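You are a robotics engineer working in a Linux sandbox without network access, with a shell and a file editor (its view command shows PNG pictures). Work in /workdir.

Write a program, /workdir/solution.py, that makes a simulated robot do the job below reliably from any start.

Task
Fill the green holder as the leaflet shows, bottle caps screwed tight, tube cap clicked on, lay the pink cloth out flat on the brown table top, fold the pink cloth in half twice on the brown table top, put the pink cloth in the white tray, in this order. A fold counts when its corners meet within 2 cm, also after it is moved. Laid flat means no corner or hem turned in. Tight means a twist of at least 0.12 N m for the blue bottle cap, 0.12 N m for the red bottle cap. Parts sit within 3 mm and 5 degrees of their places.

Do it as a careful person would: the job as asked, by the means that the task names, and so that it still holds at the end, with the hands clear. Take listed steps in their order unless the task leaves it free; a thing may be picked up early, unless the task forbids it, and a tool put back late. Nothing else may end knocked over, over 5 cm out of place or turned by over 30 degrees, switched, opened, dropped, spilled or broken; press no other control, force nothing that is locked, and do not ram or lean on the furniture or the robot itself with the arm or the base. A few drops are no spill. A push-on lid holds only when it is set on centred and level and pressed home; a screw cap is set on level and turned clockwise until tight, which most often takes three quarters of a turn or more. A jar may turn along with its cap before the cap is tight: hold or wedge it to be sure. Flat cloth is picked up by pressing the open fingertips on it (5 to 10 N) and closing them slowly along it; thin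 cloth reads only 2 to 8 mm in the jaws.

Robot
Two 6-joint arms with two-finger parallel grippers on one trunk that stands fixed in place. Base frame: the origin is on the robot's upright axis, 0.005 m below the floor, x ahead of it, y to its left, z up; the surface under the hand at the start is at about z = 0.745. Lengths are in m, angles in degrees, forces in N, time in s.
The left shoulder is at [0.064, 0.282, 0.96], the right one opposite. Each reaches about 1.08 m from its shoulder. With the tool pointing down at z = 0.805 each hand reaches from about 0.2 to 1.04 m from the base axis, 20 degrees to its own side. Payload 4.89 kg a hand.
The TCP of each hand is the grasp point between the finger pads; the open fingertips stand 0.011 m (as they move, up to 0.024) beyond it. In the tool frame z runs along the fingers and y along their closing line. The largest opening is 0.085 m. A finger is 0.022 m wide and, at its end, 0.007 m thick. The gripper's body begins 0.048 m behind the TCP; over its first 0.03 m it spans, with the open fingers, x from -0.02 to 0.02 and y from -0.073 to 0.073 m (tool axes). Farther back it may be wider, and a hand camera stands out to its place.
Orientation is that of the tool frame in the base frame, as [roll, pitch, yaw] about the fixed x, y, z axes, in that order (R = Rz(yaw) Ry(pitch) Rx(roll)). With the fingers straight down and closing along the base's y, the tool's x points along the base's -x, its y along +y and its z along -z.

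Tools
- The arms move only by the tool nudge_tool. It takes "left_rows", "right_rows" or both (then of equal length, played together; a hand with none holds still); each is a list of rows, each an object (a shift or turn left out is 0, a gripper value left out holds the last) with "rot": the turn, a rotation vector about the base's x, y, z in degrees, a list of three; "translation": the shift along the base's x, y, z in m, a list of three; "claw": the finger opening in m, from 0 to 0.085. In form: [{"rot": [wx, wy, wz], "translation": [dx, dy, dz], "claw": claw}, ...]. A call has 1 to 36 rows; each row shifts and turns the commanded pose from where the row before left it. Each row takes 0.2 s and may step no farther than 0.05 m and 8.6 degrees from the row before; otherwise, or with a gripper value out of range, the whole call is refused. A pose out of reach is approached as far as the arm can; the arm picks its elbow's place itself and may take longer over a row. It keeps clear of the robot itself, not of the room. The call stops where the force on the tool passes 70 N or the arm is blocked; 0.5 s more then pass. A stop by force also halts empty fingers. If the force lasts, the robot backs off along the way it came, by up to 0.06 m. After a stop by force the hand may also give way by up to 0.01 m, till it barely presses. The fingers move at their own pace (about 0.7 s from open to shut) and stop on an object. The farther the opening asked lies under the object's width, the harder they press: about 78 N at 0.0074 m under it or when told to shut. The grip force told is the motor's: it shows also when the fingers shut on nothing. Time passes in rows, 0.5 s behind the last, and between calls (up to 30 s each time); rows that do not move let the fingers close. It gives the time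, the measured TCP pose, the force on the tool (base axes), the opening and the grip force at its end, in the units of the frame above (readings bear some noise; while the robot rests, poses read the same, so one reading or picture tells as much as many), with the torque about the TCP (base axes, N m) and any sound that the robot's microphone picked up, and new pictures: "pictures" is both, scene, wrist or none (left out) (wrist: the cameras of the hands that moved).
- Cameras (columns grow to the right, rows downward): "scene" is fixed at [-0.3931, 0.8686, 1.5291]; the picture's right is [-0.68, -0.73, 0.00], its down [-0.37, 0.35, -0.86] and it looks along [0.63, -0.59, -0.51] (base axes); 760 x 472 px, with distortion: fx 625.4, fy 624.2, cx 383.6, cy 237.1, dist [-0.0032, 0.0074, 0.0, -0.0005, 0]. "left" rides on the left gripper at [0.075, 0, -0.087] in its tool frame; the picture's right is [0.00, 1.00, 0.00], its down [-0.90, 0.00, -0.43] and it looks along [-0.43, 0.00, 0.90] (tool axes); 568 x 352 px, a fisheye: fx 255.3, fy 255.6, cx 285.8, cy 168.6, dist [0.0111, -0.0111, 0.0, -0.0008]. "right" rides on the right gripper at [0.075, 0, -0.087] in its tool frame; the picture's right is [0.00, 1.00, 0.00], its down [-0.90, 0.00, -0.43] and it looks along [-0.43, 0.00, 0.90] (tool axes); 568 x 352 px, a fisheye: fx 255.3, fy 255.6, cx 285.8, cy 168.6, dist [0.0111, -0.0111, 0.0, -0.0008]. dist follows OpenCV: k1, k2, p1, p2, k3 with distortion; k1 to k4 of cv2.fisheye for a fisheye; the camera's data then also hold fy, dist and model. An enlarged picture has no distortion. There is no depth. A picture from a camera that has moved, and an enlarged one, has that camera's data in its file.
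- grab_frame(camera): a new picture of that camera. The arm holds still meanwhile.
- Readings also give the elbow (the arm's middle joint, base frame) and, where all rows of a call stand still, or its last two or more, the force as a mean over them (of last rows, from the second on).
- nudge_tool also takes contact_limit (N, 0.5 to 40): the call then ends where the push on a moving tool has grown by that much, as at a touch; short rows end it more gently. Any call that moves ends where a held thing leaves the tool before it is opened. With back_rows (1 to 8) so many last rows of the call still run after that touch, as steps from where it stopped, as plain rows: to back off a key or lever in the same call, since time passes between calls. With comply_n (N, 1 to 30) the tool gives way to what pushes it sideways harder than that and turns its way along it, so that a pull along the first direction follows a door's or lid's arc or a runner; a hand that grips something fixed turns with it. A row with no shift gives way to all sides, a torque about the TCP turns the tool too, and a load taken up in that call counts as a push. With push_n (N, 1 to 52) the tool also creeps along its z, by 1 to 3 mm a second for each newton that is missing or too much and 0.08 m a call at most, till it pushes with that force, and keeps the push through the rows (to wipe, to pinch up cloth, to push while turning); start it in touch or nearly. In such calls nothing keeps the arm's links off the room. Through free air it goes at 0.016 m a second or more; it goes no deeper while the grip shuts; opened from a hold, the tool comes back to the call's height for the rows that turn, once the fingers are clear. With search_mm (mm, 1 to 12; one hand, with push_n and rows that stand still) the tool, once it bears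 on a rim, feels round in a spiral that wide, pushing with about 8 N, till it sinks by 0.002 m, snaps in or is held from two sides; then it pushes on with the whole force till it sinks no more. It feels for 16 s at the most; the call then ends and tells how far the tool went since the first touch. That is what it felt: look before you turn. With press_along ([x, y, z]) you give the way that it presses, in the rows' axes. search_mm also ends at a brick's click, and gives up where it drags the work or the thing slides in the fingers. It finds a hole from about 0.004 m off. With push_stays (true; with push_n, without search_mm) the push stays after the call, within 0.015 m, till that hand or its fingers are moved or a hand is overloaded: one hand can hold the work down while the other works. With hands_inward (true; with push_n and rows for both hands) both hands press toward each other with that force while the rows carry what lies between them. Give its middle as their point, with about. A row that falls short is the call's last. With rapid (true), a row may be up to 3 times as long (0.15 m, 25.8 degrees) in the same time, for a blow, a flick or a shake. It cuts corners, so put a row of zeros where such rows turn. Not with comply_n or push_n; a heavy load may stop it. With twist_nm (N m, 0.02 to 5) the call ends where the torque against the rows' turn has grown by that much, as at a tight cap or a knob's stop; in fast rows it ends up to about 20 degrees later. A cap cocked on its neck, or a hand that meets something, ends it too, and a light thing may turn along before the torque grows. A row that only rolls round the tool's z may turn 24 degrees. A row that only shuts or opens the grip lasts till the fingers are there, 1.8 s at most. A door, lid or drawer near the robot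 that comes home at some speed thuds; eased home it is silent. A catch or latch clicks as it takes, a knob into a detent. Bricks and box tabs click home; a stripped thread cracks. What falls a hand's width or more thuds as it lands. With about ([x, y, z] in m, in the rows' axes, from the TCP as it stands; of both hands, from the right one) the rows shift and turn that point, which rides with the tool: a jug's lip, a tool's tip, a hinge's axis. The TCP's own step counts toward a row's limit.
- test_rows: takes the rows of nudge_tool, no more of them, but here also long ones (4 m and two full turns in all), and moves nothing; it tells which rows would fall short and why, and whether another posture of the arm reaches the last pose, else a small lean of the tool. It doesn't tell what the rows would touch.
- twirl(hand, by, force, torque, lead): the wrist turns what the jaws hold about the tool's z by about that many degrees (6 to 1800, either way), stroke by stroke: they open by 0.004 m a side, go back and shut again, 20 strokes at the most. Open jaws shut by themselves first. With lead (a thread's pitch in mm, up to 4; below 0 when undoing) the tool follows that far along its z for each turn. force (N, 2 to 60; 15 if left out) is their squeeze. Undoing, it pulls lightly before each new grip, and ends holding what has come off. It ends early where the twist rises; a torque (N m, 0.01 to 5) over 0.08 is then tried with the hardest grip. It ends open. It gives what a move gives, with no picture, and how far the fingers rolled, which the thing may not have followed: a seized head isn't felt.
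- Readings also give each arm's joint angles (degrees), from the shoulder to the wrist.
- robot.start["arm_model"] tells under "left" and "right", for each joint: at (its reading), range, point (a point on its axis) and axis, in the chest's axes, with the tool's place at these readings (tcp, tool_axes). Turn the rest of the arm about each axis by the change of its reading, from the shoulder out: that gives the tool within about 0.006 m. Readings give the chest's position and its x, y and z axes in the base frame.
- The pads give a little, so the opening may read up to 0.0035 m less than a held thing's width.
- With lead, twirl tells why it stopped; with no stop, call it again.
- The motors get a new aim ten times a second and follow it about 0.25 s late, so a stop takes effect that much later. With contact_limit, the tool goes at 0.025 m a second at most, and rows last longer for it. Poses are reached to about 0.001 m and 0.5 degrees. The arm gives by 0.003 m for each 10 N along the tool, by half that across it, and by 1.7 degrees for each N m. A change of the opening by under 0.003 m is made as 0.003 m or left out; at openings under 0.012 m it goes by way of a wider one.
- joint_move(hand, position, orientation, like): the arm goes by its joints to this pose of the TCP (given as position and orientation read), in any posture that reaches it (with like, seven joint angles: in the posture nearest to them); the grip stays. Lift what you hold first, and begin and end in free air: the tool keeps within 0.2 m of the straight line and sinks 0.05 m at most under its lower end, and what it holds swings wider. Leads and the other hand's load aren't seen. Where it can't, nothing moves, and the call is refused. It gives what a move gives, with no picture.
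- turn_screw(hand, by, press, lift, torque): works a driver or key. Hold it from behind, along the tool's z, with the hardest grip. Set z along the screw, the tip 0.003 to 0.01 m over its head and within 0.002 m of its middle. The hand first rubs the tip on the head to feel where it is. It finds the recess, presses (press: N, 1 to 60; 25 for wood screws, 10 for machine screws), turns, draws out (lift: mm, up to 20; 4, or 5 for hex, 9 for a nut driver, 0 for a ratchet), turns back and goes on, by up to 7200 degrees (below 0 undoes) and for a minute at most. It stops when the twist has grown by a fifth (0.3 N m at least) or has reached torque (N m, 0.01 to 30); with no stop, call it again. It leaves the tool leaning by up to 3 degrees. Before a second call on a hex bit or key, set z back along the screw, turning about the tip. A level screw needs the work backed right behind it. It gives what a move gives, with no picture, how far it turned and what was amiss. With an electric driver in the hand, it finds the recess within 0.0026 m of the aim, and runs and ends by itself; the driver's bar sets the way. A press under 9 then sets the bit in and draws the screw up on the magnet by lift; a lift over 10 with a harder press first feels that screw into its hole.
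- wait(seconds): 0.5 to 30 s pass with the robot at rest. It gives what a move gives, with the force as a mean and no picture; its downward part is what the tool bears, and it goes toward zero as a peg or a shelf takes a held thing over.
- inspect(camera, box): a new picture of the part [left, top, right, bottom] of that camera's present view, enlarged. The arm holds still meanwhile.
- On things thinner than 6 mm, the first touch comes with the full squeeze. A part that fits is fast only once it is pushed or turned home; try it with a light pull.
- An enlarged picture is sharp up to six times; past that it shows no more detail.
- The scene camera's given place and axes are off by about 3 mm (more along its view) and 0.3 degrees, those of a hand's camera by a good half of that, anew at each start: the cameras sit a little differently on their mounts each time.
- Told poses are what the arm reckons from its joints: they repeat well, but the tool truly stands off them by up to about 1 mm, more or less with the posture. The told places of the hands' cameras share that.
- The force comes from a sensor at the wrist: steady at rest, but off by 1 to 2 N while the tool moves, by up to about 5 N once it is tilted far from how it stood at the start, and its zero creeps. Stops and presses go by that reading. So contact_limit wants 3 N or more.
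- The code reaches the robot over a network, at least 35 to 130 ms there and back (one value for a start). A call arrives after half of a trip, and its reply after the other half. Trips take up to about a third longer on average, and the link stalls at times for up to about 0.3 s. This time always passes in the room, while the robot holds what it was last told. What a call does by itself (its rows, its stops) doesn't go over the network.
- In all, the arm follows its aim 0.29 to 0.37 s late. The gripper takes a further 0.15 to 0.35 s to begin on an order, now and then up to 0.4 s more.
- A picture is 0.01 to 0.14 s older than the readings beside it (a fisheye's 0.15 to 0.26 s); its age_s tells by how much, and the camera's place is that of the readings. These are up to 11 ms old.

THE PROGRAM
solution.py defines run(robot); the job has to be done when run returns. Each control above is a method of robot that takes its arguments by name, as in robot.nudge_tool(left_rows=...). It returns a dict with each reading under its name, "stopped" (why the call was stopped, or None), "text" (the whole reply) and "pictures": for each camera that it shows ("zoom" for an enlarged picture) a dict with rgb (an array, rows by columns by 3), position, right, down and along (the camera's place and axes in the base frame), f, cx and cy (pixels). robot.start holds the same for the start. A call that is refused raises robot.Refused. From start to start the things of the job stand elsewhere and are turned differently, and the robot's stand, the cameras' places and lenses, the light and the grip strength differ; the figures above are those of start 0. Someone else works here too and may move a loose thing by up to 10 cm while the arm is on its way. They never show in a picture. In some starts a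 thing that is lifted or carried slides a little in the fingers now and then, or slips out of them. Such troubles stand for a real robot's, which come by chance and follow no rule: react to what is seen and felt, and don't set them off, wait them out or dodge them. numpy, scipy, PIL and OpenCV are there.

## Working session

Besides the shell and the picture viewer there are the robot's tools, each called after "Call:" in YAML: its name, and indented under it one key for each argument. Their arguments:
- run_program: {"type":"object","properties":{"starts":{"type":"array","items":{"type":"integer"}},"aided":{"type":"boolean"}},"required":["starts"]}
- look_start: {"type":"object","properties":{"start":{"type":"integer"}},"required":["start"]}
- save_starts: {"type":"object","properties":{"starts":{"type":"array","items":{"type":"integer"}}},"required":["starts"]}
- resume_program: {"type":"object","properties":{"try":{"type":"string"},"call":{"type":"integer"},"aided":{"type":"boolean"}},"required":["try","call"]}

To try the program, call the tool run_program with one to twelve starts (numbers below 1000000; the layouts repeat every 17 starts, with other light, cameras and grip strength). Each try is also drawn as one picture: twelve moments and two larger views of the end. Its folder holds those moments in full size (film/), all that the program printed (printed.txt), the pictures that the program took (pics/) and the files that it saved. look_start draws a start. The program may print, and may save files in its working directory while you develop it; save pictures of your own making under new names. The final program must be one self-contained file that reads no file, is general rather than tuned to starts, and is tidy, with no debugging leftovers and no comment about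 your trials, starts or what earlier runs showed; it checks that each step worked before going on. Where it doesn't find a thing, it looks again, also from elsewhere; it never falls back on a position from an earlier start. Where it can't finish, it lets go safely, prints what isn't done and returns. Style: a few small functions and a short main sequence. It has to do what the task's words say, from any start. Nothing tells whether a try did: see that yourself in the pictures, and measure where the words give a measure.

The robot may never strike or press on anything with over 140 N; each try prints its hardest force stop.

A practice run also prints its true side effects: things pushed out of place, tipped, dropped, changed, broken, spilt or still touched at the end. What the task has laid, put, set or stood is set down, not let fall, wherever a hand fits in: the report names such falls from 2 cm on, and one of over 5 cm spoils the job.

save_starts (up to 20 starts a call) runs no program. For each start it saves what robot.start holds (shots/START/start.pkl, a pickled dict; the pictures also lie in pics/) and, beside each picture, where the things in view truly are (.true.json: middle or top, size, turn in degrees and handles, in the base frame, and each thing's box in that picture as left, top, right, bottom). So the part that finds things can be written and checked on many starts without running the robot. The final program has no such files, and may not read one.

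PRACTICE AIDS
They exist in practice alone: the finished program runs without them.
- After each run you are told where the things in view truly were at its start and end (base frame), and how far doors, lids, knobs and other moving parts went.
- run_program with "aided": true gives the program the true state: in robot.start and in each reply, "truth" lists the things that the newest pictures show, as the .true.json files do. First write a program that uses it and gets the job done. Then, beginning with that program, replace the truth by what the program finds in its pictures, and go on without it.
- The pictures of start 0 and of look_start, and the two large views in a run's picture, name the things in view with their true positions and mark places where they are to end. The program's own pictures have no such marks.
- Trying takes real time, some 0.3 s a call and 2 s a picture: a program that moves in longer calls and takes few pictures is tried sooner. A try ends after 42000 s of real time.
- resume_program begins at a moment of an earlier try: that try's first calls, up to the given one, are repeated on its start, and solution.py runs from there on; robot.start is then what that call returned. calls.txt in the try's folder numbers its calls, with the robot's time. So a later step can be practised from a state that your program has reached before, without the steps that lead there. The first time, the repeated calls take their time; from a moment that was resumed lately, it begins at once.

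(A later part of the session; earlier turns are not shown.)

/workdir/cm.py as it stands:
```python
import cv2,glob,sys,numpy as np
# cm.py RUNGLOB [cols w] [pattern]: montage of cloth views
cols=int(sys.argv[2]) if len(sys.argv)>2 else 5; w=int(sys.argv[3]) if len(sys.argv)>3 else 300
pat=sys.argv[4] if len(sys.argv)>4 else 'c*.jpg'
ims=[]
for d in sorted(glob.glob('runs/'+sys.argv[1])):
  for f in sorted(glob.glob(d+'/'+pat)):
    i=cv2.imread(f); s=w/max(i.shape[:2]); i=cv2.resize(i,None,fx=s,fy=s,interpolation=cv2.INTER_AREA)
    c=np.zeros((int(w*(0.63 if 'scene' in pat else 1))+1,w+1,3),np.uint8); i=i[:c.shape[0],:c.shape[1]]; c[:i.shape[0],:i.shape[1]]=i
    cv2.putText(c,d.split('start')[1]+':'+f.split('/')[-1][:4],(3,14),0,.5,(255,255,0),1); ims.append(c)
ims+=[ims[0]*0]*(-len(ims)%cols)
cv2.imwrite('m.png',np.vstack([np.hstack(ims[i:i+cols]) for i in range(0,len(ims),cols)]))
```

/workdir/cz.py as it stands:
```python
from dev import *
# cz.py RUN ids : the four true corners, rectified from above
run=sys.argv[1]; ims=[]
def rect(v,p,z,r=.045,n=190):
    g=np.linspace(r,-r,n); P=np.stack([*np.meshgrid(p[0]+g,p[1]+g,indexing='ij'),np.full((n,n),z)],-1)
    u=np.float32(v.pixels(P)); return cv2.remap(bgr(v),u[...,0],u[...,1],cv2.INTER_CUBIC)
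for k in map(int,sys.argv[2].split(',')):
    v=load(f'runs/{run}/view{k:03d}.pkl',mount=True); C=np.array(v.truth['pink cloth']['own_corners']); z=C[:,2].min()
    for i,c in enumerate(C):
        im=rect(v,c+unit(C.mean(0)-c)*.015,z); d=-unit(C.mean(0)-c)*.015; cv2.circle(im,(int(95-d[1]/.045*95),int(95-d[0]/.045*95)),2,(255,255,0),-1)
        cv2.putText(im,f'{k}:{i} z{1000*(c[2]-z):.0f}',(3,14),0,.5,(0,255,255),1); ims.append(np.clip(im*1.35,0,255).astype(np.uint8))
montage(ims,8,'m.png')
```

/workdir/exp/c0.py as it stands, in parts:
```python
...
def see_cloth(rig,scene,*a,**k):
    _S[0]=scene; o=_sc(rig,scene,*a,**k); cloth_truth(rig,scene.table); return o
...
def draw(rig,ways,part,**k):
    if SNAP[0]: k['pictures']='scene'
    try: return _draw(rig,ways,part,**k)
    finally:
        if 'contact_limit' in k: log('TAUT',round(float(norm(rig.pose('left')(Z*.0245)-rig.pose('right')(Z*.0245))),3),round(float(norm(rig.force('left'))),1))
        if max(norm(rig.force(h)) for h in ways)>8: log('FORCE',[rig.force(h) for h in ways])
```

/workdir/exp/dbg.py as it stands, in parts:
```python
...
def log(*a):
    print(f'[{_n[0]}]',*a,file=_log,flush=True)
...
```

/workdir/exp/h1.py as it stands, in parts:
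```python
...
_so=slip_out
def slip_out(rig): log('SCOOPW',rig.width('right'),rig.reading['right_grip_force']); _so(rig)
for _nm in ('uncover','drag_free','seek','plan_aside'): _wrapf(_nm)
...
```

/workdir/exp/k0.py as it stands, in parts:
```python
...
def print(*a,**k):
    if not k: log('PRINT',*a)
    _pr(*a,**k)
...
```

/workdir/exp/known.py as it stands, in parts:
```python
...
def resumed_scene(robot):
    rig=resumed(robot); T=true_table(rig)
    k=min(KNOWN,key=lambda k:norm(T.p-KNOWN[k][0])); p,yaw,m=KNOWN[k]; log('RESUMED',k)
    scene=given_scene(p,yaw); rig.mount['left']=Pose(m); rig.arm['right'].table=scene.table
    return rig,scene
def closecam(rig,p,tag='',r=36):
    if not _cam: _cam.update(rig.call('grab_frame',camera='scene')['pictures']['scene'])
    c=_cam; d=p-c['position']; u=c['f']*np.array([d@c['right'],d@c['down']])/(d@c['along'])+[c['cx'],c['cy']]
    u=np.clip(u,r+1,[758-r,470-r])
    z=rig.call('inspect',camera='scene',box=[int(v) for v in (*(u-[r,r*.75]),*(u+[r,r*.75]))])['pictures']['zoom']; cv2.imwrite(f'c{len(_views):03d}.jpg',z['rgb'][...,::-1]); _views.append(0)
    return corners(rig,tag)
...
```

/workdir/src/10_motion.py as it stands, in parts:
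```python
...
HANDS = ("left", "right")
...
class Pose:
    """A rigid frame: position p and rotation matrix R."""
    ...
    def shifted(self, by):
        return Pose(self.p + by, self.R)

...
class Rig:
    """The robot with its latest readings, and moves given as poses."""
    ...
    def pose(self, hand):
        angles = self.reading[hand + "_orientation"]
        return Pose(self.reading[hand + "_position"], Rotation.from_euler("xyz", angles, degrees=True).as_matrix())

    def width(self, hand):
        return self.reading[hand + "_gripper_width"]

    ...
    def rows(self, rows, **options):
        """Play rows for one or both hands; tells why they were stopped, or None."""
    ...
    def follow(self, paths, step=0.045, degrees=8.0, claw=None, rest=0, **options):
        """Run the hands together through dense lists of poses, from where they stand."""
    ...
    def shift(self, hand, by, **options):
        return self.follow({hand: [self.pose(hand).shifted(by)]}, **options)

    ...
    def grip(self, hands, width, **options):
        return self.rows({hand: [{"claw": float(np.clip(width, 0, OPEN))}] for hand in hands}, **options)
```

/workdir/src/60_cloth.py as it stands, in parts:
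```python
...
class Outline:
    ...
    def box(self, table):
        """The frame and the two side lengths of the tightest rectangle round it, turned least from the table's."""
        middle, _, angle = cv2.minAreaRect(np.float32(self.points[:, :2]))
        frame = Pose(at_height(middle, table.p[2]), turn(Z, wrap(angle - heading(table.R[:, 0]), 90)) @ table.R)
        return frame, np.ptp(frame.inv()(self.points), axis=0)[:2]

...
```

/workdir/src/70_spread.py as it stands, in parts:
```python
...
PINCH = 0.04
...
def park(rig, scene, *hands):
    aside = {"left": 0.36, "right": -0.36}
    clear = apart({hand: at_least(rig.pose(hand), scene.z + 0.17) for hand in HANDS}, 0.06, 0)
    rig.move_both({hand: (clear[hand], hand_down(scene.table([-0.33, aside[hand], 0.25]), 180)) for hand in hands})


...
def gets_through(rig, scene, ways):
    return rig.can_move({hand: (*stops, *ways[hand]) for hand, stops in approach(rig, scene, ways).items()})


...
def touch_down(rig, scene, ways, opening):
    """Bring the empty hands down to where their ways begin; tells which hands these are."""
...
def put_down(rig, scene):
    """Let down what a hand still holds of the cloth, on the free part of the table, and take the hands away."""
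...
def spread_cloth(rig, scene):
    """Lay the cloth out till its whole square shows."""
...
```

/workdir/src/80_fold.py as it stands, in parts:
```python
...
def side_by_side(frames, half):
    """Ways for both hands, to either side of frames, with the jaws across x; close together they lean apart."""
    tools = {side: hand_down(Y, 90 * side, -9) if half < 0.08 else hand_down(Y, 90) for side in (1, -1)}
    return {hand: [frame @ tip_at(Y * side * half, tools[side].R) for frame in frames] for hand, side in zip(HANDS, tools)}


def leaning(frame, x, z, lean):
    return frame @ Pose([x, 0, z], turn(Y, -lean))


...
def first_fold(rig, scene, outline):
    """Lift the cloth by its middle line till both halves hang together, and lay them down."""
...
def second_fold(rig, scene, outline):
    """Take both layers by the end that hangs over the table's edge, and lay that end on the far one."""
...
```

View /workdir/m.png

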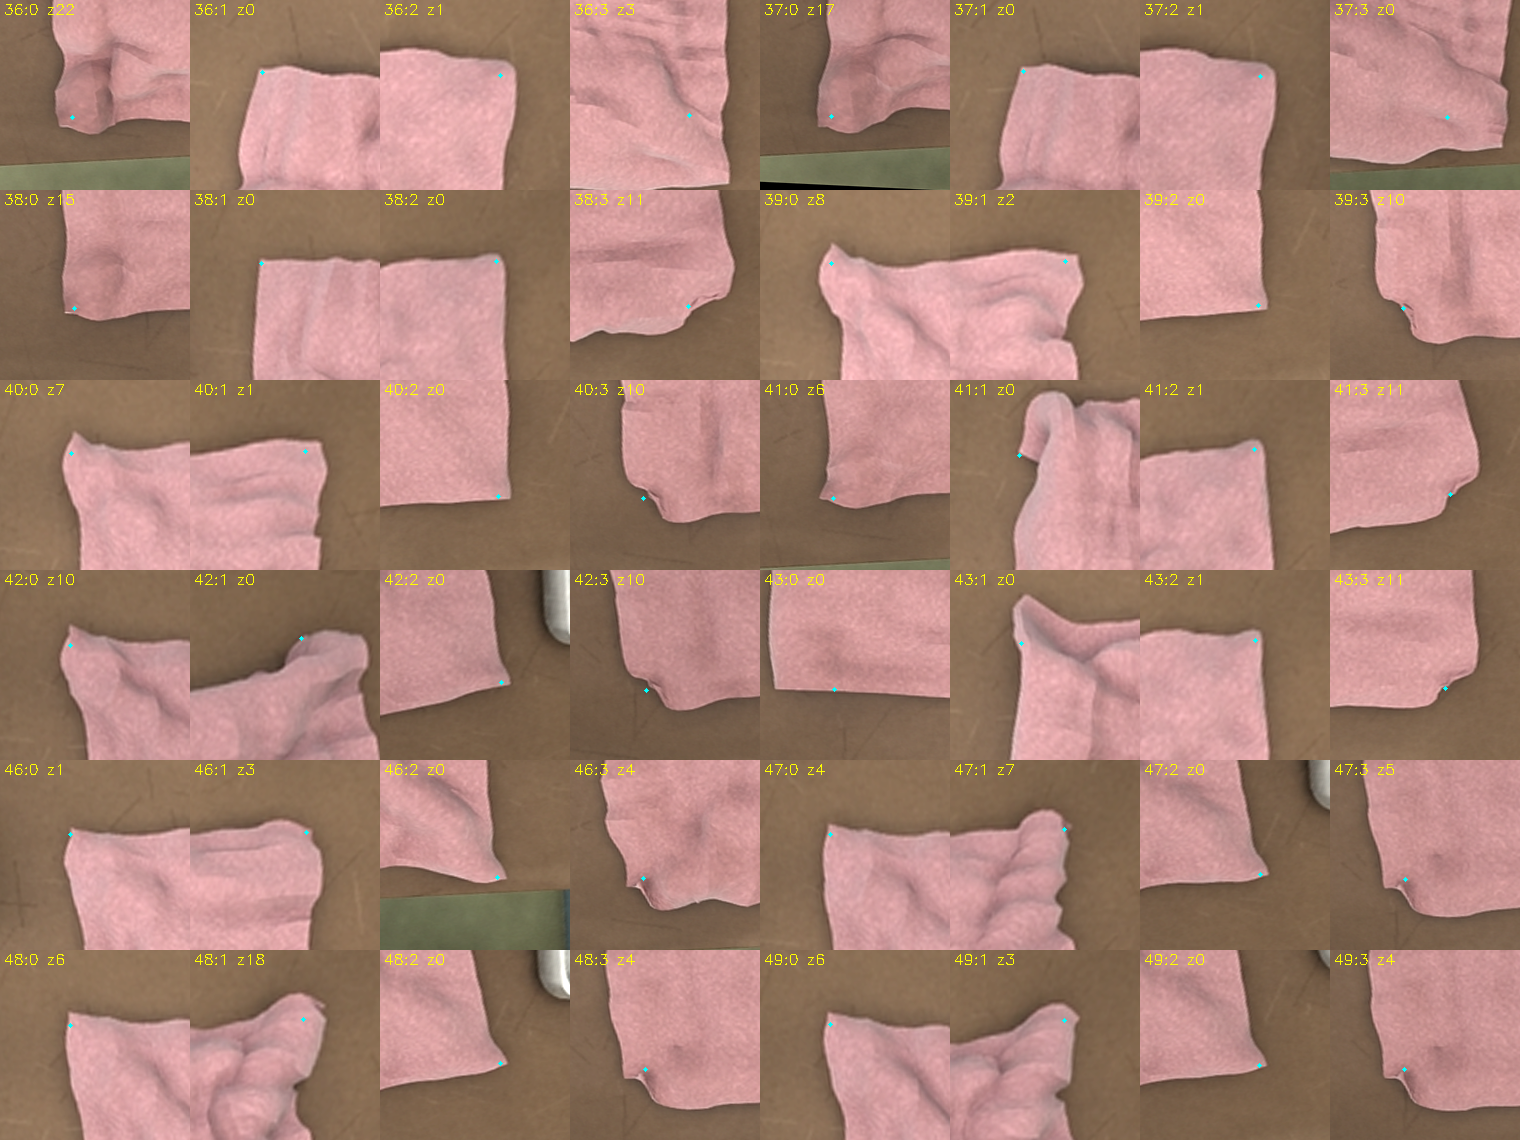

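```bash
cd /workdir && grep -E '^\[(34[1-9]|35[0-9]|36[0-9]|37[0-2])\]' runs/063_start102/log.txt | sed -E "s/'hardest press[^']*',?//; s/ w=[0-9]+//" | cut -c1-250; python3 cm.py '063_start102' 5 300 'c04[2-9].jpg'
```

```text
[341] OUTLINE v 45 area 0.252 edges [] [([-0.064, -0.05], 89, 2.9, [143, 147]), ([-0.215, -0.049], 94, 1.9, [147, 147]), ([-0.214, 0.103], 92, 3.5, [151, 146]), ([-0.062, 0.098], 94, 3.0, [145, 145])]
[341] CLOTH  [[-0.068, 0.094, 0.002], [-0.069, 0.095, 0.005], [-0.067, 0.096, 0.01], [-0.072, 0.095, 0.01]] 0.26 0.76
[341] STEP second_fold 0 [0.1551 0.1518] 0.252
[342]     t=888.0 nudge  l:[0.4023, 0.2576, 0.9944] [-179.5, 0.2, 180.0] F[0.7, -0.1, -0.1] T[0.02, 0.1, -0.01] w0.0853 g0.0 
[343]     t=890.1 nudge  r:[0.7025, -0.4161, 1.027] [-179.9, -8.5, -180.0] F[0.3, 0.7, 0.2] T[-0.06, 0.01, 0.01] w0.0853 g0.1 
[345]     t=892.7 nudge  r:[0.666, -0.107, 1.0273] [179.9, -8.5, -179.9] F[1.0, 0.2, -0.2] T[0.0, 0.12, -0.01] w0.0853 g0.0 
[346] OUTLINE v 47 area 0.25 edges [] [([-0.064, -0.049], 90, 2.4, [144, 148]), ([-0.21, 0.101], 90, 4.3, [150, 147]), ([-0.213, -0.048], 96, 1.3, [147, 145]), ([-0.062, 0.098], 94, 2.6, [146, 143])]
[346] CLOTH  [[-0.068, 0.094, 0.002], [-0.069, 0.095, 0.005], [-0.067, 0.096, 0.01], [-0.072, 0.095, 0.01]] 0.26 0.76
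[346] STEP prescoop 0 [0.1546 0.1509] 0.25
[347]     t=895.4 nudge  r:[0.6273, -0.156, 0.7931] [131.7, 0.0, -176.3] F[1.1, -0.2, 1.3] T[-0.13, 0.1, 0.06] w0.0403 g0.0 
[348]     t=897.4 nudge {'contact_limit': 3} r:[0.6273, -0.156, 0.7794] [131.9, 0.0, -176.3] F[1.4, 0.3, 1.2] T[0.04, 0.16, 0.1] w0.0403 g0.0 ["stopped in row 7 (right hand): the force on the tool changed by as much as was asked; the commanded pose n
[349]     t=899.9 nudge  r:[0.6235, -0.1065, 0.7798] [131.9, 0.0, -176.3] F[1.9, -0.5, 0.3] T[0.0, 0.18, 0.15] w0.0403 g0.1 
[350]     t=903.6 nudge  r:[0.6235, -0.1066, 0.7798] [131.9, 0.0, -176.4] F[1.6, -0.6, 0.4] T[0.02, 0.17, 0.11] w0.0077 g28.2 
[351]     t=909.6 nudge  r:[0.6476, -0.4476, 0.7983] [162.0, 0.0, -174.9] F[1.3, 1.5, -0.2] T[-0.15, 0.21, 0.01] w0.0077 g27.1 
[351] SCOOPW 0.0077 27.1
[352]     t=910.9 nudge  r:[0.6478, -0.4477, 0.7982] [162.0, 0.0, -174.9] F[1.3, 1.4, -0.3] T[-0.15, 0.2, 0.03] w0.0304 g0.1 
[353]     t=913.0 nudge  r:[0.6483, -0.4539, 0.8671] [162.0, 0.0, -174.9] F[0.5, 0.9, -0.4] T[-0.09, 0.08, -0.01] w0.0304 g0.0 
[354]     t=914.7 nudge  r:[0.6927, -0.416, 1.0274] [-179.8, -8.6, -179.8] F[0.2, 0.1, -0.3] T[0.02, 0.02, -0.01] w0.0853 g0.0 
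[355] OUTLINE v 48 area 0.243 edges [] [([-0.1, -0.195], 74, 0.7, [137, 44]), ([-0.225, -0.247], 114, 0.8, [117, 135]), ([-0.072, -0.25], 125, 1.3, [21, 122])]
[355] CLOTH  [[-0.106, -0.206, 0.036], [-0.084, -0.242, 0.01], [-0.078, -0.247, 0.012], [-0.083, -0.251, 0.014]] 0.24 0.789
[355] STEP tray 0 [0.1535 0.1805] 0.243
[355] PRINT Trying again: the corners of the folded cloth do not meet
[356]     t=916.5 nudge  l:[0.4023, 0.2567, 0.9945] [-179.6, 0.1, 179.9] F[0.0, 0.0, -0.2] T[-0.03, 0.01, -0.02] w0.04 g0.1 
[357]     t=917.9 nudge  l:[0.4018, 0.2562, 0.9942] [179.8, 0.0, 179.9] F[0.1, 0.0, -0.1] T[-0.01, 0.02, -0.01] w0.04 g0.0 
[358]     t=919.5 nudge  r:[0.6926, -0.4161, 1.0272] [-179.9, -8.6, -179.8] F[0.3, 0.5, -0.2] T[-0.05, 0.02, -0.01] w0.04 g0.0 
[359]     t=921.7 nudge  r:[0.4641, -0.461, 0.9932] [179.8, 0.3, 179.6] F[0.8, 0.5, -0.3] T[-0.03, 0.12, -0.01] w0.04 g0.1 
[359] >> spread_cloth
[360]     t=923.0 nudge  r:[0.465, -0.4614, 0.9942] [-179.6, -0.4, -179.9] F[0.5, 0.5, 0.0] T[-0.04, 0.04, -0.01] w0.04 g0.0 
[361]     t=925.9 nudge  l:[0.6651, -0.1068, 1.0267] [-180.0, -8.5, -179.8] F[0.0, 0.2, 0.5] T[-0.03, 0.0, -0.01] w0.0853 g0.0 
[362] OUTLINE v 49 area 0.149 edges [] [([-0.073, -0.352], 81, 0.6, [96, 156]), ([-0.228, -0.252], 104, 2.1, [50, 129]), ([-0.223, -0.302], 115, 1.0, [155, 49]), ([-0.104, -0.232], 127, 0.5, [126, 41])]
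[363]     t=927.7 nudge  l:[0.6431, -0.0853, 1.1511] [-176.8, -5.3, 179.4] F[0.6, -0.1, 0.0] T[0.02, 0.09, -0.02] w0.0853 g0.1 
[364] OUTLINE v 50 area 0.247 edges [] [([-0.226, -0.251], 108, 2.2, [134, 124]), ([-0.105, -0.23], 123, 0.5, [123, 40]), ([-0.174, -0.403], 121, 1.9, [33, 162])]
[364] CLOTH  [[-0.106, -0.206, 0.036], [-0.084, -0.242, 0.01], [-0.078, -0.247, 0.012], [-0.083, -0.251, 0.014]] 0.24 0.789
[364] >> shake_out
[365]     t=930.8 nudge  l:[0.402, 0.2563, 0.9934] [-179.7, 0.2, -180.0] F[0.5, 0.1, -0.1] T[-0.02, 0.05, -0.01] w0.0853 g0.1 
[367]     t=933.0 nudge  r:[0.5871, -0.3574, 0.8015] [179.9, 0.0, 153.9] F[0.6, 0.5, 0.9] T[-0.06, 0.08, -0.01] w0.04 g0.1 
[368]     t=935.3 nudge {'contact_limit': 8} r:[0.5885, -0.3574, 0.7758] [179.9, 0.0, 153.9] F[0.1, -0.1, 2.9] T[0.05, 0.05, 0.0] w0.04 g0.2 ["stopped in row 7 (right hand): the force on the tool changed by as much as was asked; the commanded pose no
[369]     t=943.6 nudge {'push_n': 7} r:[0.5888, -0.3576, 0.7771] [-179.8, -0.1, 154.0] F[-0.9, 0.0, 7.3] T[0.0, 0.04, -0.02] w0.0031 g13.1 
[370]     t=944.7 nudge  r:[0.5882, -0.3576, 0.79] [-179.8, -0.1, 154.0] F[0.4, 0.2, -0.8] T[0.0, 0.03, -0.03] w0.0028 g10.4 
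[370] PINCH [('right', 0.0028, 10.4, 0.9, 18, 0)]
[371]     t=949.2 nudge  r:[0.546, -0.0219, 1.2084] [179.6, 0.1, -85.1] F[0.3, 0.7, 0.2] T[-0.06, 0.02, -0.01] w0.0028 g10.7 
[372]     t=951.3 nudge {'rapid': True} r:[0.5467, -0.0227, 1.2086] [179.6, 0.1, -85.2] F[0.8, 0.5, -0.2] T[-0.05, 0.09, -0.03] w0.0028 g10.1 
```

View /workdir/m.png

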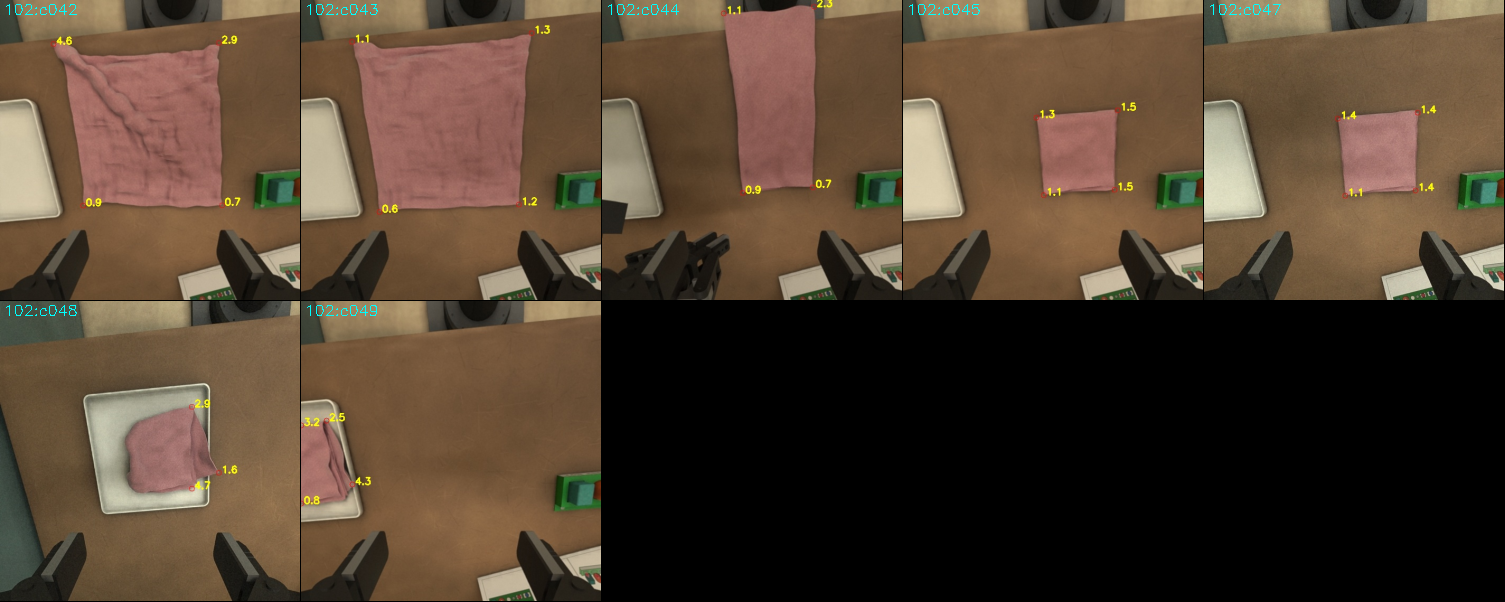

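```bash
cd /workdir
cat exp/g5.py; cat > exp/cap.py <<'E'
CAP=[1300]
_cc=Rig.call
class TimeUp(Exception): pass
def _capped(self,control,**kw):
    if self.reading['time']>CAP[0]: raise TimeUp()
    return _cc(self,control,**kw)
Rig.call=_capped
E
cat > exp/g6.py <<'E'
def spine_lay(rig,scene,lean,depth):
    o=see_cloth(rig,scene); frame,sides=o.box(scene.table); log('STEP tray 0',sides,round(o.open,3))
    spine=frame@Pose([-sides[0]/2,0,0]); half=.055; end=scene.table@Pose([-.2,.02,0])
    lay=[(0.145, 0.15, 12), (0.125, 0.115, 16), (0.03, 0.027, 32), (0, 0.014, 32)]
    z=.0264*np.sin(np.radians(lean))
    ways=side_by_side([leaning(spine,0.005,z+.008,lean),leaning(spine,.04,.05,lean),leaning(spine,.1,.12,20),leaning(spine,.12,.16,12)]+[leaning(end,*p) for p in lay],half)
    touch_down(rig,scene,gets_through(rig,scene,ways) and ways,PINCH)
    for h in HANDS:
        rig.shift(h,-Z*.015,step=.002,contact_limit=3)
    rig.follow({h:[rig.pose(h).shifted(spine.R@(by,0,.0005)) for by in (0,depth)] for h in HANDS},step=.005)
    closecam(rig,spine.p+Z*.02,'in',45)
    rig.rows({h:[{"claw":PINCH*s} for s in (2/3,1/3,0)]+[{}]*3 for h in HANDS})
    log('SCOOPW',rig.width('left'),rig.width('right'),rig.reading['left_grip_force'],rig.reading['right_grip_force'])
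    draw(rig,ways,slice(1,5),step=.02,degrees=6,rest=2)
    closecam(rig,end([.145,0,.09]),'hang',60)
    draw(rig,ways,slice(5,None),step=.015)
    rig.grip(HANDS,0.02)
    rig.follow({hand: [rig.pose(hand).shifted(end.R @ (-0.038, 0, up)) for up in (0.003, 0.08)] for hand in HANDS}, step=0.015)
    park(rig, scene, *HANDS)
def run(robot):
    rig,scene=resumed_scene(robot)
    second_fold(rig,scene,first_fold(rig,scene,spread_cloth(rig,scene)))
    for lean,depth in ((45,.03),(35,.03),(45,.02),(30,.02)):
        try: spine_lay(rig,scene,lean,depth)
        except Trouble as t: print(t); put_down(rig,scene)
    o=see_cloth(rig,scene); log('STEP tray 0',o.box(scene.table)[1],round(o.open,3))
E
./b.sh exp/k0.py exp/c0.py exp/h1.py exp/res.py exp/known.py exp/g6.py
```

```text
def scoop2(rig,scene,outline,lean,slide,opening=PINCH,dx=0.0):
    global SCOOP_LEAN
    SCOOP_LEAN=lean
    frame, sides = outline.box(scene.table); frame=frame@Pose([dx,0,0])
    y = -sides[1] / 2 - 0.002 + (opening/2*np.cos(np.radians(lean))-0.0134)
    rig.move("right", scooping(rig, frame, y, 0.12), scooping(rig, frame, y, 0.018+opening/2*np.sin(np.radians(lean))), claw=opening)
    rig.shift("right", -Z * 0.02, step=0.003, contact_limit=3)
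    start=rig.pose('right')
    rig.follow({"right": [rig.pose("right").shifted(frame.R @ (0, by, 0.0005)) for by in (0, slide)]}, step=0.006)
    closecam(rig,rig.pose('right')(Z*.02),'slid',30)
    rig.rows({"right": [{"claw": opening * share} for share in (2 / 3, 1 / 3, 0)] + [{}] * 3})
    w=rig.width('right'); g=rig.reading['right_grip_force']
    rig.shift('right',frame.R@(0,-0.04 if w>.003 else -.01,0.005),step=.006)
    closecam(rig,rig.pose('right')(Z*.02),'drawn',30)
    log('SCOOP',lean,slide,opening,'w',w,g,rig.width('right'))
    rig.grip(["right"], 0.03)
    rig.shift("right", -rig.pose("right").R[:, 2] * 0.02 + Z * 0.05, step=0.01)
def run(robot):
    rig,scene=resumed_scene(robot)
    o=spread_cloth(rig,scene); log('FLAT',rig.reading['time'])
    for f in (first_fold,second_fold):
        o=f(rig,scene,o); log('STEP',f.__name__,rig.reading['time'],o.box(scene.table)[1],round(o.open,3))
    park(rig,scene,'left')
    for a in ((48,.05),):
        o=see_cloth(rig,scene,'right'); log('BOX',o.box(scene.table)[1])
        scoop2(rig,scene,o,*a)
    o=put_away(rig,scene); log('STEP put',rig.reading['time'],o.box(scene.table)[1],round(o.open,3))
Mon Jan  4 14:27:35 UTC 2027
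```

Call:
resume_program:
  try: "runs/047_start10"
  call: 224
  aided: true

```text
start 10: the program ran to its end; ended at 843 s after 103 calls; force stops 0; side effects: none; picture: runs/064_start10/film.png
truly, at the start (base frame, m): cleaner dropper bottle middle [0.646, 0.278, 0.777], turned -122.0 degrees; anti-static dropper bottle middle [0.571, 0.332, 0.777], turned -171.0 degrees; yellow dusting brush middle [0.522, 0.293, 0.744], turned 90.0 degrees; purple swab tube middle [0.527, 0.206, 0.773], turned 81.0 degrees; orange dust blower middle [0.648, -0.017, 0.783], turned -34.0 degrees; teal polishing block middle [0.588, 0.444, 0.763], turned 143.0 degrees; blue bottle cap middle [0.576, 0.174, 0.748], turned -175.0 degrees; red bottle cap middle [0.555, 0.037, 0.748], turned -148.0 degrees; white tube cap middle [0.656, 0.124, 0.745], turned 1.0 degrees; pink cloth middle [0.658, -0.137, 0.753], its own corners [[0.667, -0.08, 0.738], [0.727, -0.158, 0.738], [0.715, -0.253, 0.738], [0.602, -0.123, 0.742]], 29% lying open; brown table top top [0.774, -0.081, 0.737], turned -93.0 degrees; tray top [0.607, -0.403, 0.741], turned -93.0 degrees; white tray middle [0.607, -0.403, 0.747], turned -93.0 degrees; wiping kit leaflet middle [0.914, 0.103, 0.869], turned -92.0 degrees
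truly, at the end (base frame, m): cleaner dropper bottle middle [0.734, 0.335, 0.781], turned -91.0 degrees; anti-static dropper bottle middle [0.732, 0.289, 0.781], turned -92.0 degrees; yellow dusting brush middle [0.73, 0.255, 0.798], turned 103.0 degrees; purple swab tube middle [0.729, 0.225, 0.777], turned 21.0 degrees; orange dust blower middle [0.727, 0.183, 0.787], turned -68.0 degrees; teal polishing block middle [0.724, 0.136, 0.767], turned 87.0 degrees; blue bottle cap middle [0.734, 0.335, 0.815], turned -70.0 degrees; red bottle cap middle [0.732, 0.289, 0.815], turned -32.0 degrees; white tube cap middle [0.729, 0.225, 0.811], turned -61.0 degrees; pink cloth middle [0.631, -0.053, 0.742], its own corners [[0.683, 0.019, 0.743], [0.707, -0.008, 0.747], [0.705, 0.028, 0.741], [0.706, 0.007, 0.74]], 27% lying open; brown table top top [0.774, -0.081, 0.737], turned -93.0 degrees; tray top [0.607, -0.403, 0.741], turned -93.0 degrees; white tray middle [0.607, -0.403, 0.747], turned -93.0 degrees; wiping kit leaflet middle [0.914, 0.103, 0.869], turned -92.0 degrees
```

```bash
cd /workdir; python3 cs.py '064*' | cut -c1-600; grep SCOOPW runs/064_start10/log.txt; python3 cm.py '064*' 6 260
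```

```text
064_start10 0.93e4 STR 0.98e4 FLAT@11(skew -2) 0.49e2 
     first_fold@23 [291, 1, 6] [295, 2, 13] box 0.2988 0.1515 0.486 0.26e0 
     second_fold@35 max 9 [[-3,1,-1],[6,0,1],[-2,0,2],[1,0,-1]] box 0.1557 0.1557 0.26 0.26e0 
     tray@37 max 9 [[-3,1,-1],[6,0,1],[-2,0,2],[1,0,-1]] box 0.1556 0.1557 0.26 w0.0031 0.26e0 
     tray@54 max 24 [[7,-2,-3],[11,-7,4],[-9,6,1],[-8,2,-3]] box 0.1593 0.1565 0.259 w0.0043 0.26e0 
     tray@70 max 33 [[4,5,-3],[5,-6,5],[-19,9,0],[9,-8,-2]] box 0.1591 0.1582 0.261 w0.0035 0.25e0 
     tray@86 max 29 [[2,10,-1],[15,-14,2],[-8,4,3],[-8,-1,-2]] box 0.1573 0.1554 0.252 w0.0035 0.26e0 
     tray@102 max 37 [[4,17,-2],[8,-19,4],[-17,7,0],[6,-4,-3]] box 0.1577 0.1618 0.26
[46] SCOOPW 0.0031 0.0039 54.9 14.4
[62] SCOOPW 0.0043 0.0035 10.4 11.6
[78] SCOOPW 0.0035 0.0023 5.9 18.0
[94] SCOOPW 0.0035 0.0016 55.2 55.0
```

View /workdir/m.png

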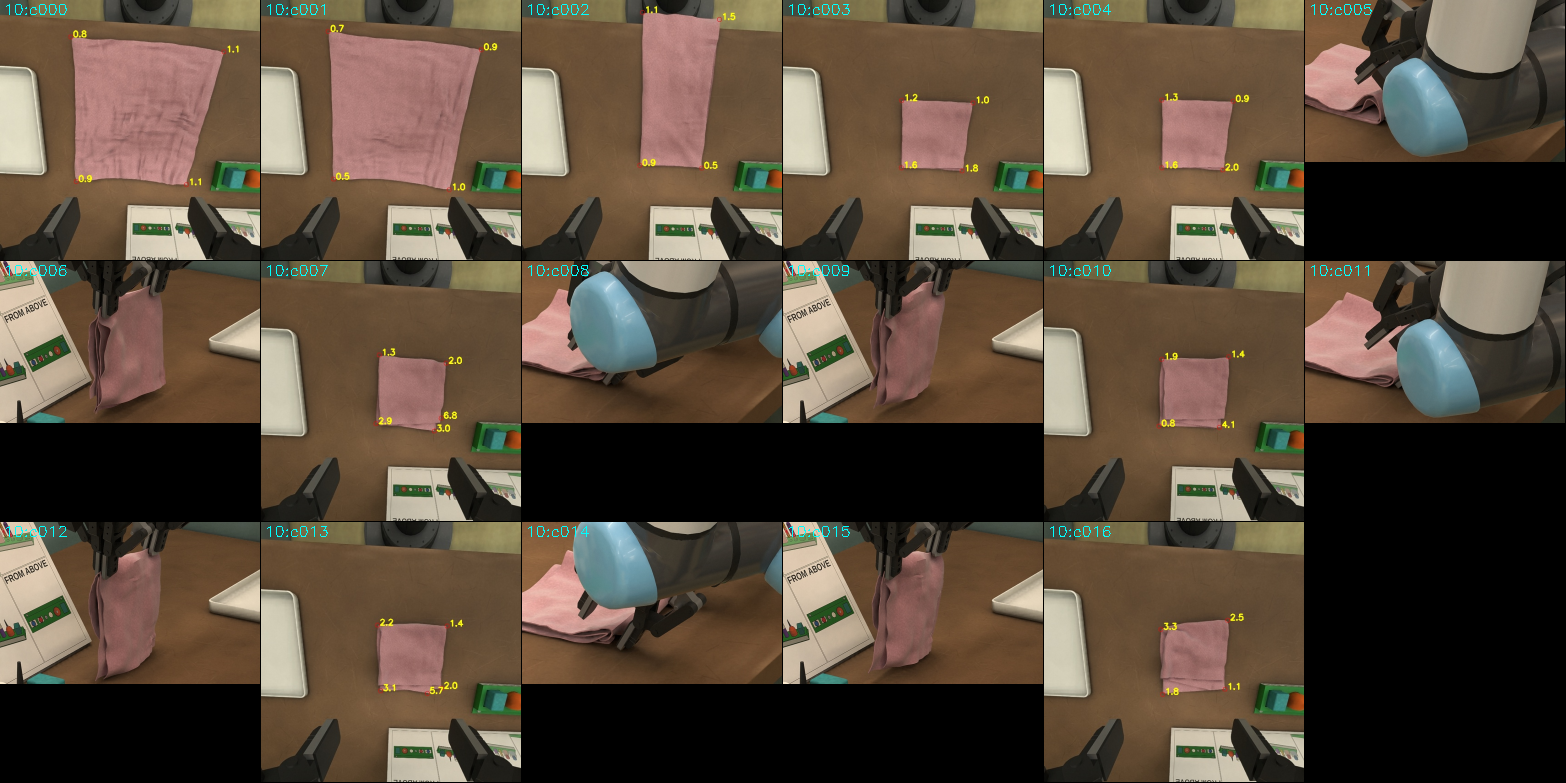

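```bash
cd /workdir; cat exp/f9.py exp/fx.py exp/f8.py; ls runs | sed -n '55,100p' | tr '\n' ' '; ls runs/045*; grep -n "def gather" -A22 runs/045*/solution.py 2>/dev/null | head -40
```

```text
def run(robot):
    rig=resumed(robot); scene=given_scene([0.7647,-0.0732,0.745],5); T=rig.arm['right'].table=scene.table; h='right'
    cam=lambda tag,r=50: closecam(rig,rig.pose(h).p-Z*.03,tag,r)
    park(rig,scene,'left'); tray=find_tray(rig,scene); F,sides=see_cloth(rig,scene,h).box(T)
    global SCOOP_LEAN; SCOOP_LEAN=45
    frame=F@Pose(R=turn(Z,-90)); y=-sides[0]/2-.002
    rig.move(h, scooping(rig, frame, y, 0.12), scooping(rig, frame, y, 0.033), claw=PINCH)
    rig.shift(h, -Z * 0.02, step=0.003, contact_limit=3)
    rig.follow({h: [rig.pose(h).shifted(frame.R @ (0, by, 0.0005)) for by in (0, 0.042)]}, step=0.006)
    rig.rows({h: [{"claw": PINCH * share} for share in (2 / 3, 1 / 3, 0)] + [{}] * 3}); log('W',rig.width(h)); cam('shut')
    way=[scooping(rig,frame,y+.035,.045)]
    for k in range(9):
        frame=frame@Pose([0,.025,0],turn(Z,10))@Pose([0,-.025-.005,0]); way.append(scooping(rig,frame,y+.035,.045))
    rig.move(h,*way[:6],step=.012,degrees=5); cam('half')
    rig.move(h,*way[6:],step=.012,degrees=5); cam('turned')
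    rig.move(h,*[scooping(rig, tray, y, z) for y, z in ((0.13, 0.042), (0.06, 0.042), (0.01, 0.038), (-0.025, 0.03))],step=.014,degrees=4); cam('in')
    rig.grip([h], 0.03)
    rig.shift(h, -rig.pose(h).R[:, 2] * 0.02 + Z * 0.05, step=0.01)
    see_cloth(rig, scene, h, y=TRAY_Y)
def closecam(rig,p,tag='',r=36):
    c=dict(position=[-0.3931,0.8686,1.5291],right=[-0.6834,-0.7301,0.0],down=[-0.3718,0.348,-0.8606],along=[0.6283,-0.5881,-0.5093])
    d=p-c['position']; u=625*np.array([d@c['right'],d@c['down']])/(d@c['along'])+[383.6,237.1]
    z=rig.call('inspect',camera='scene',box=[int(v) for v in (*(u-[r,r*.75]),*(u+[r,r*.75]))])['pictures']['zoom']; cv2.imwrite(f'c{len(_views):03d}.jpg',z['rgb'][...,::-1]); _views.append(0)
    cloth_truth(rig,_S[0].table,tag)
def tpinch(rig,scene,h,point,side,opening,push,tilt=0,n=3,lift=0.03,back=True):
    R=hand_down(point,side).R; R=turn(R[:,0],tilt)@R
    pose=tip_at(point+Z*abs(np.sin(np.radians(tilt)))*opening/2,R)
    rig.move(h,at_least(rig.pose(h),scene.z+.08),pose.shifted(Z*.06),pose.shifted(Z*.012),claw=opening)
    rig.follow({h:[pose.shifted(-Z*0.02)]},step=0.003,contact_limit=4)
    closing=[{}]*2+[{'claw':float(opening*s)} for s in np.linspace(1,0,n+1)[1:]]+[{}]*2
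    t=rig.reading['time']; rig.rows({h:closing},push_n=push); t=rig.reading['time']-t
    rig.follow({h:[rig.pose(h).shifted(Z*lift)]},step=0.01,claw=0)
    log('TP',opening,push,tilt,n,'w',rig.width(h),rig.reading[h+'_grip_force'],round(t,1))
    closecam(rig,point+Z*.02,r=50)
    if back:
        rig.shift(h,-Z*(lift-.003),step=.01)
        rig.rows({h:[{}]*2+[{'claw':float(min(.085,opening+.005)*s)} for s in np.linspace(0,1,n+1)[1:]]},push_n=5)
        rig.shift(h,Z*.05)
_d2=draw
def draw(rig,ways,part,**k):
    try: return _d2(rig,ways,part,**k)
    finally: closecam(rig,np.mean([rig.pose(h).p for h in ways],axis=0)-Z*.03,'drawn',50)
def run(robot):
    rig=resumed(robot); scene=given_scene([0.7647,-0.0732,0.745],5); rig.arm['right'].table=scene.table
    o=put_away(rig,scene); log(o.box(scene.table)[1],scene.table.inv()(o.box(scene.table)[0].p)); closecam(rig,o.centre,'',40)
_g=Rig.grip
def _g2(self,*a,**k):
    _g(self,*a,**k); closecam(self,self.pose('right').p-Z*.03,'grip',40)
Rig.grip=_g2
023_start5 023_start6 023_start8 024_start5 025_start0 026_start0 027_start0 028_start0 029_start0 030_start0 031_start0 032_start0 033_start0 034_start0 035_start0 036_start0 037_start0 038_start0 039_start0 040_start0 041_start0 042_start0 043_start0 044_start0 045_start0 046_start0 047_start0 047_start10 047_start11 047_start13 047_start14 047_start15 047_start16 047_start6 047_start7 047_start9 048_start0 049_start10 050_start10 051_start10 052_start10 053_start10 054_start10 055_start10 056_start18 057_start18 c001.jpg
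c002.jpg
c003.jpg
c004.jpg
c005.jpg
c006.jpg
calls.txt
film
film.png
log.txt
pics
printed.txt
solution.py
view000.pkl
view001.pkl
view005.pkl
```

```bash
cd /workdir && grep -n "def put_away" -A32 runs/045*/solution.py | cut -c1-170; cut -c1-200 runs/045_start0/log.txt | sed -n 6,22p; python3 cm.py '045*' 3 480
```

```text
1455:def put_away(rig, scene):
1456-    """Gather the right side of the stack, draw it over the tray's rim and let it down inside."""
1457-    park(rig, scene, "left")
1458-    tray = find_tray(rig, scene)
1459-    stack, sides = see_cloth(rig, scene, "right").box(scene.table)
1460-    y = 0.013 - sides[1] / 2
1461-    ways = {"right": [over(rig, stack, y, 0.002), over(rig, stack, y + 0.005, 0.04)]
1462-            + [over(rig, tray, *place) for place in ((0.13, 0.042), (0.04, 0.042), (-0.025, 0.03), (-0.042, 0.008))]}
1463-    touch_down(rig, scene, ways, BITE)
1464-    pinning(rig, stack, 0)
1465-    draw(rig, ways, slice(1, None), step=0.014, claw=0)
1466-    pinning(rig, tray, BITE)
1467-    rig.shift("right", Z * 0.06, step=0.01)
1468-    return see_cloth(rig, scene, "right", y=TRAY_Y)
1469-
1470-# ---------------------------------------------------------------- dev helpers
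1471-import pickle, time, sys
1472-np.set_printoptions(precision=4,suppress=True,linewidth=200)
1473-_log=open('log.txt','w'); _t0=time.time(); _n=[0]
1474-def log(*a):
1475-    print(f'[{_n[0]}]',*a,file=_log,flush=True)
1476-_call=Rig.call
1477-def _logged(self,control,**kw):
1478-    r=_call(self,control,**kw); _n[0]+=1
1479-    extra=[l for l in r['text'].split('\n') if not l.startswith(('left_','right_','chest','time','left joints','right joints','truth')) and 'has an f, cx' not in l]
1480-    if control not in('inspect','grab_frame'):
1481-        hs=[h for h in HANDS if h+'_rows' in kw or kw.get('hand')==h] or HANDS
1482-        o={k:v for k,v in kw.items() if not k.endswith('_rows')}
1483-        log('   ',f"t={r['time']} w={time.time()-_t0:.0f}",control[:5],o or '',*[f"{h[0]}:{r[h+'_position']} {r[h+'_orientation']} F{r[h+'_wrist_force']} T{r[h+'_wri
1484-    return r
1485-Rig.call=_logged
1486-def truth(rig,name):
1487-    for t in rig.reading.get('truth',[]):
[6]     t=257.6 w=11 nudge  r:[0.578, -0.1702, 0.8023] [173.9, -0.2, -175.1] F[0.0, 0.5, 0.3] T[-0.09, -0.03, 0.01] w0.036 g0.1 
[7]     t=259.7 w=16 nudge {'contact_limit': 8} r:[0.577, -0.1695, 0.7719] [174.1, 0.3, -175.5] F[0.5, 0.4, 0.0] T[-0.07, 0.07, 0.02] w0.036 g0.1 
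[8]     t=264.1 w=39 nudge {'push_n': 6} r:[0.5762, -0.1534, 0.7754] [173.8, 0.5, -175.4] F[0.7, 2.2, 5.5] T[0.08, 0.05, -0.03] w0.002 g78.0 
[9] CLOTH pin [[-0.123, 0.055, 0.003], [-0.133, 0.052, 0.001], [-0.123, 0.055, 0.012], [-0.116, 0.048, 0.012]] 0.24 0.779
[10]     t=270.2 w=67 nudge  r:[0.6478, -0.4567, 0.7781] [174.0, -0.3, -175.1] F[-2.7, 5.2, 12.0] T[0.13, 0.22, -0.03] w0.002 g77.4 
[10] FORCE [array([-2.7,  5.2, 12. ])]
[11] CLOTH drawn [[-0.195, -0.161, 0.003], [-0.197, -0.165, 0.001], [-0.08, -0.251, 0.013], [-0.073, -0.252, 0.011]] 0.32 0.784
[12]     t=273.6 w=90 nudge {'push_n': 6} r:[0.6492, -0.473, 0.772] [173.7, -0.3, -175.1] F[-0.9, 3.4, 7.0] T[0.15, 0.13, 0.01] w0.0368 g1.7 
[13] CLOTH pin [[-0.195, -0.162, 0.002], [-0.197, -0.166, 0.001], [-0.079, -0.254, 0.012], [-0.073, -0.255, 0.01]] 0.34 0.782
[14]     t=275.8 w=97 nudge  r:[0.6485, -0.4733, 0.8292] [174.0, 0.0, -175.1] F[0.4, -0.1, 0.3] T[0.02, 0.02, 0.0] w0.036 g0.0 
[15]     t=277.8 w=99 nudge  r:[0.6958, -0.4155, 1.0282] [-179.7, -8.8, 180.0] F[0.3, -0.3, 0.0] T[0.05, 0.05, -0.01] w0.0847 g0.0 
[16] OUTLINE v 5 area 0.338 edges [] [([-0.075, -0.399], 93, 1.4, [144, 103]), ([-0.192, -0.157], 102, 2.1, [107, 141]), ([-0.257, -0.243], 124, 0.9, [167, 108]), ([-0.08, -0.229], 132, 0.2, [139, 21]
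[16] CLOTH  [[-0.194, -0.163, 0.002], [-0.197, -0.166, 0.001], [-0.079, -0.254, 0.012], [-0.073, -0.255, 0.01]] 0.34 0.779
[16] [0.1646 0.2655] [-0.143  -0.2825  0.    ]
[17] CLOTH  [[-0.194, -0.163, 0.002], [-0.197, -0.166, 0.001], [-0.079, -0.254, 0.012], [-0.073, -0.255, 0.01]] 0.34 0.779
```

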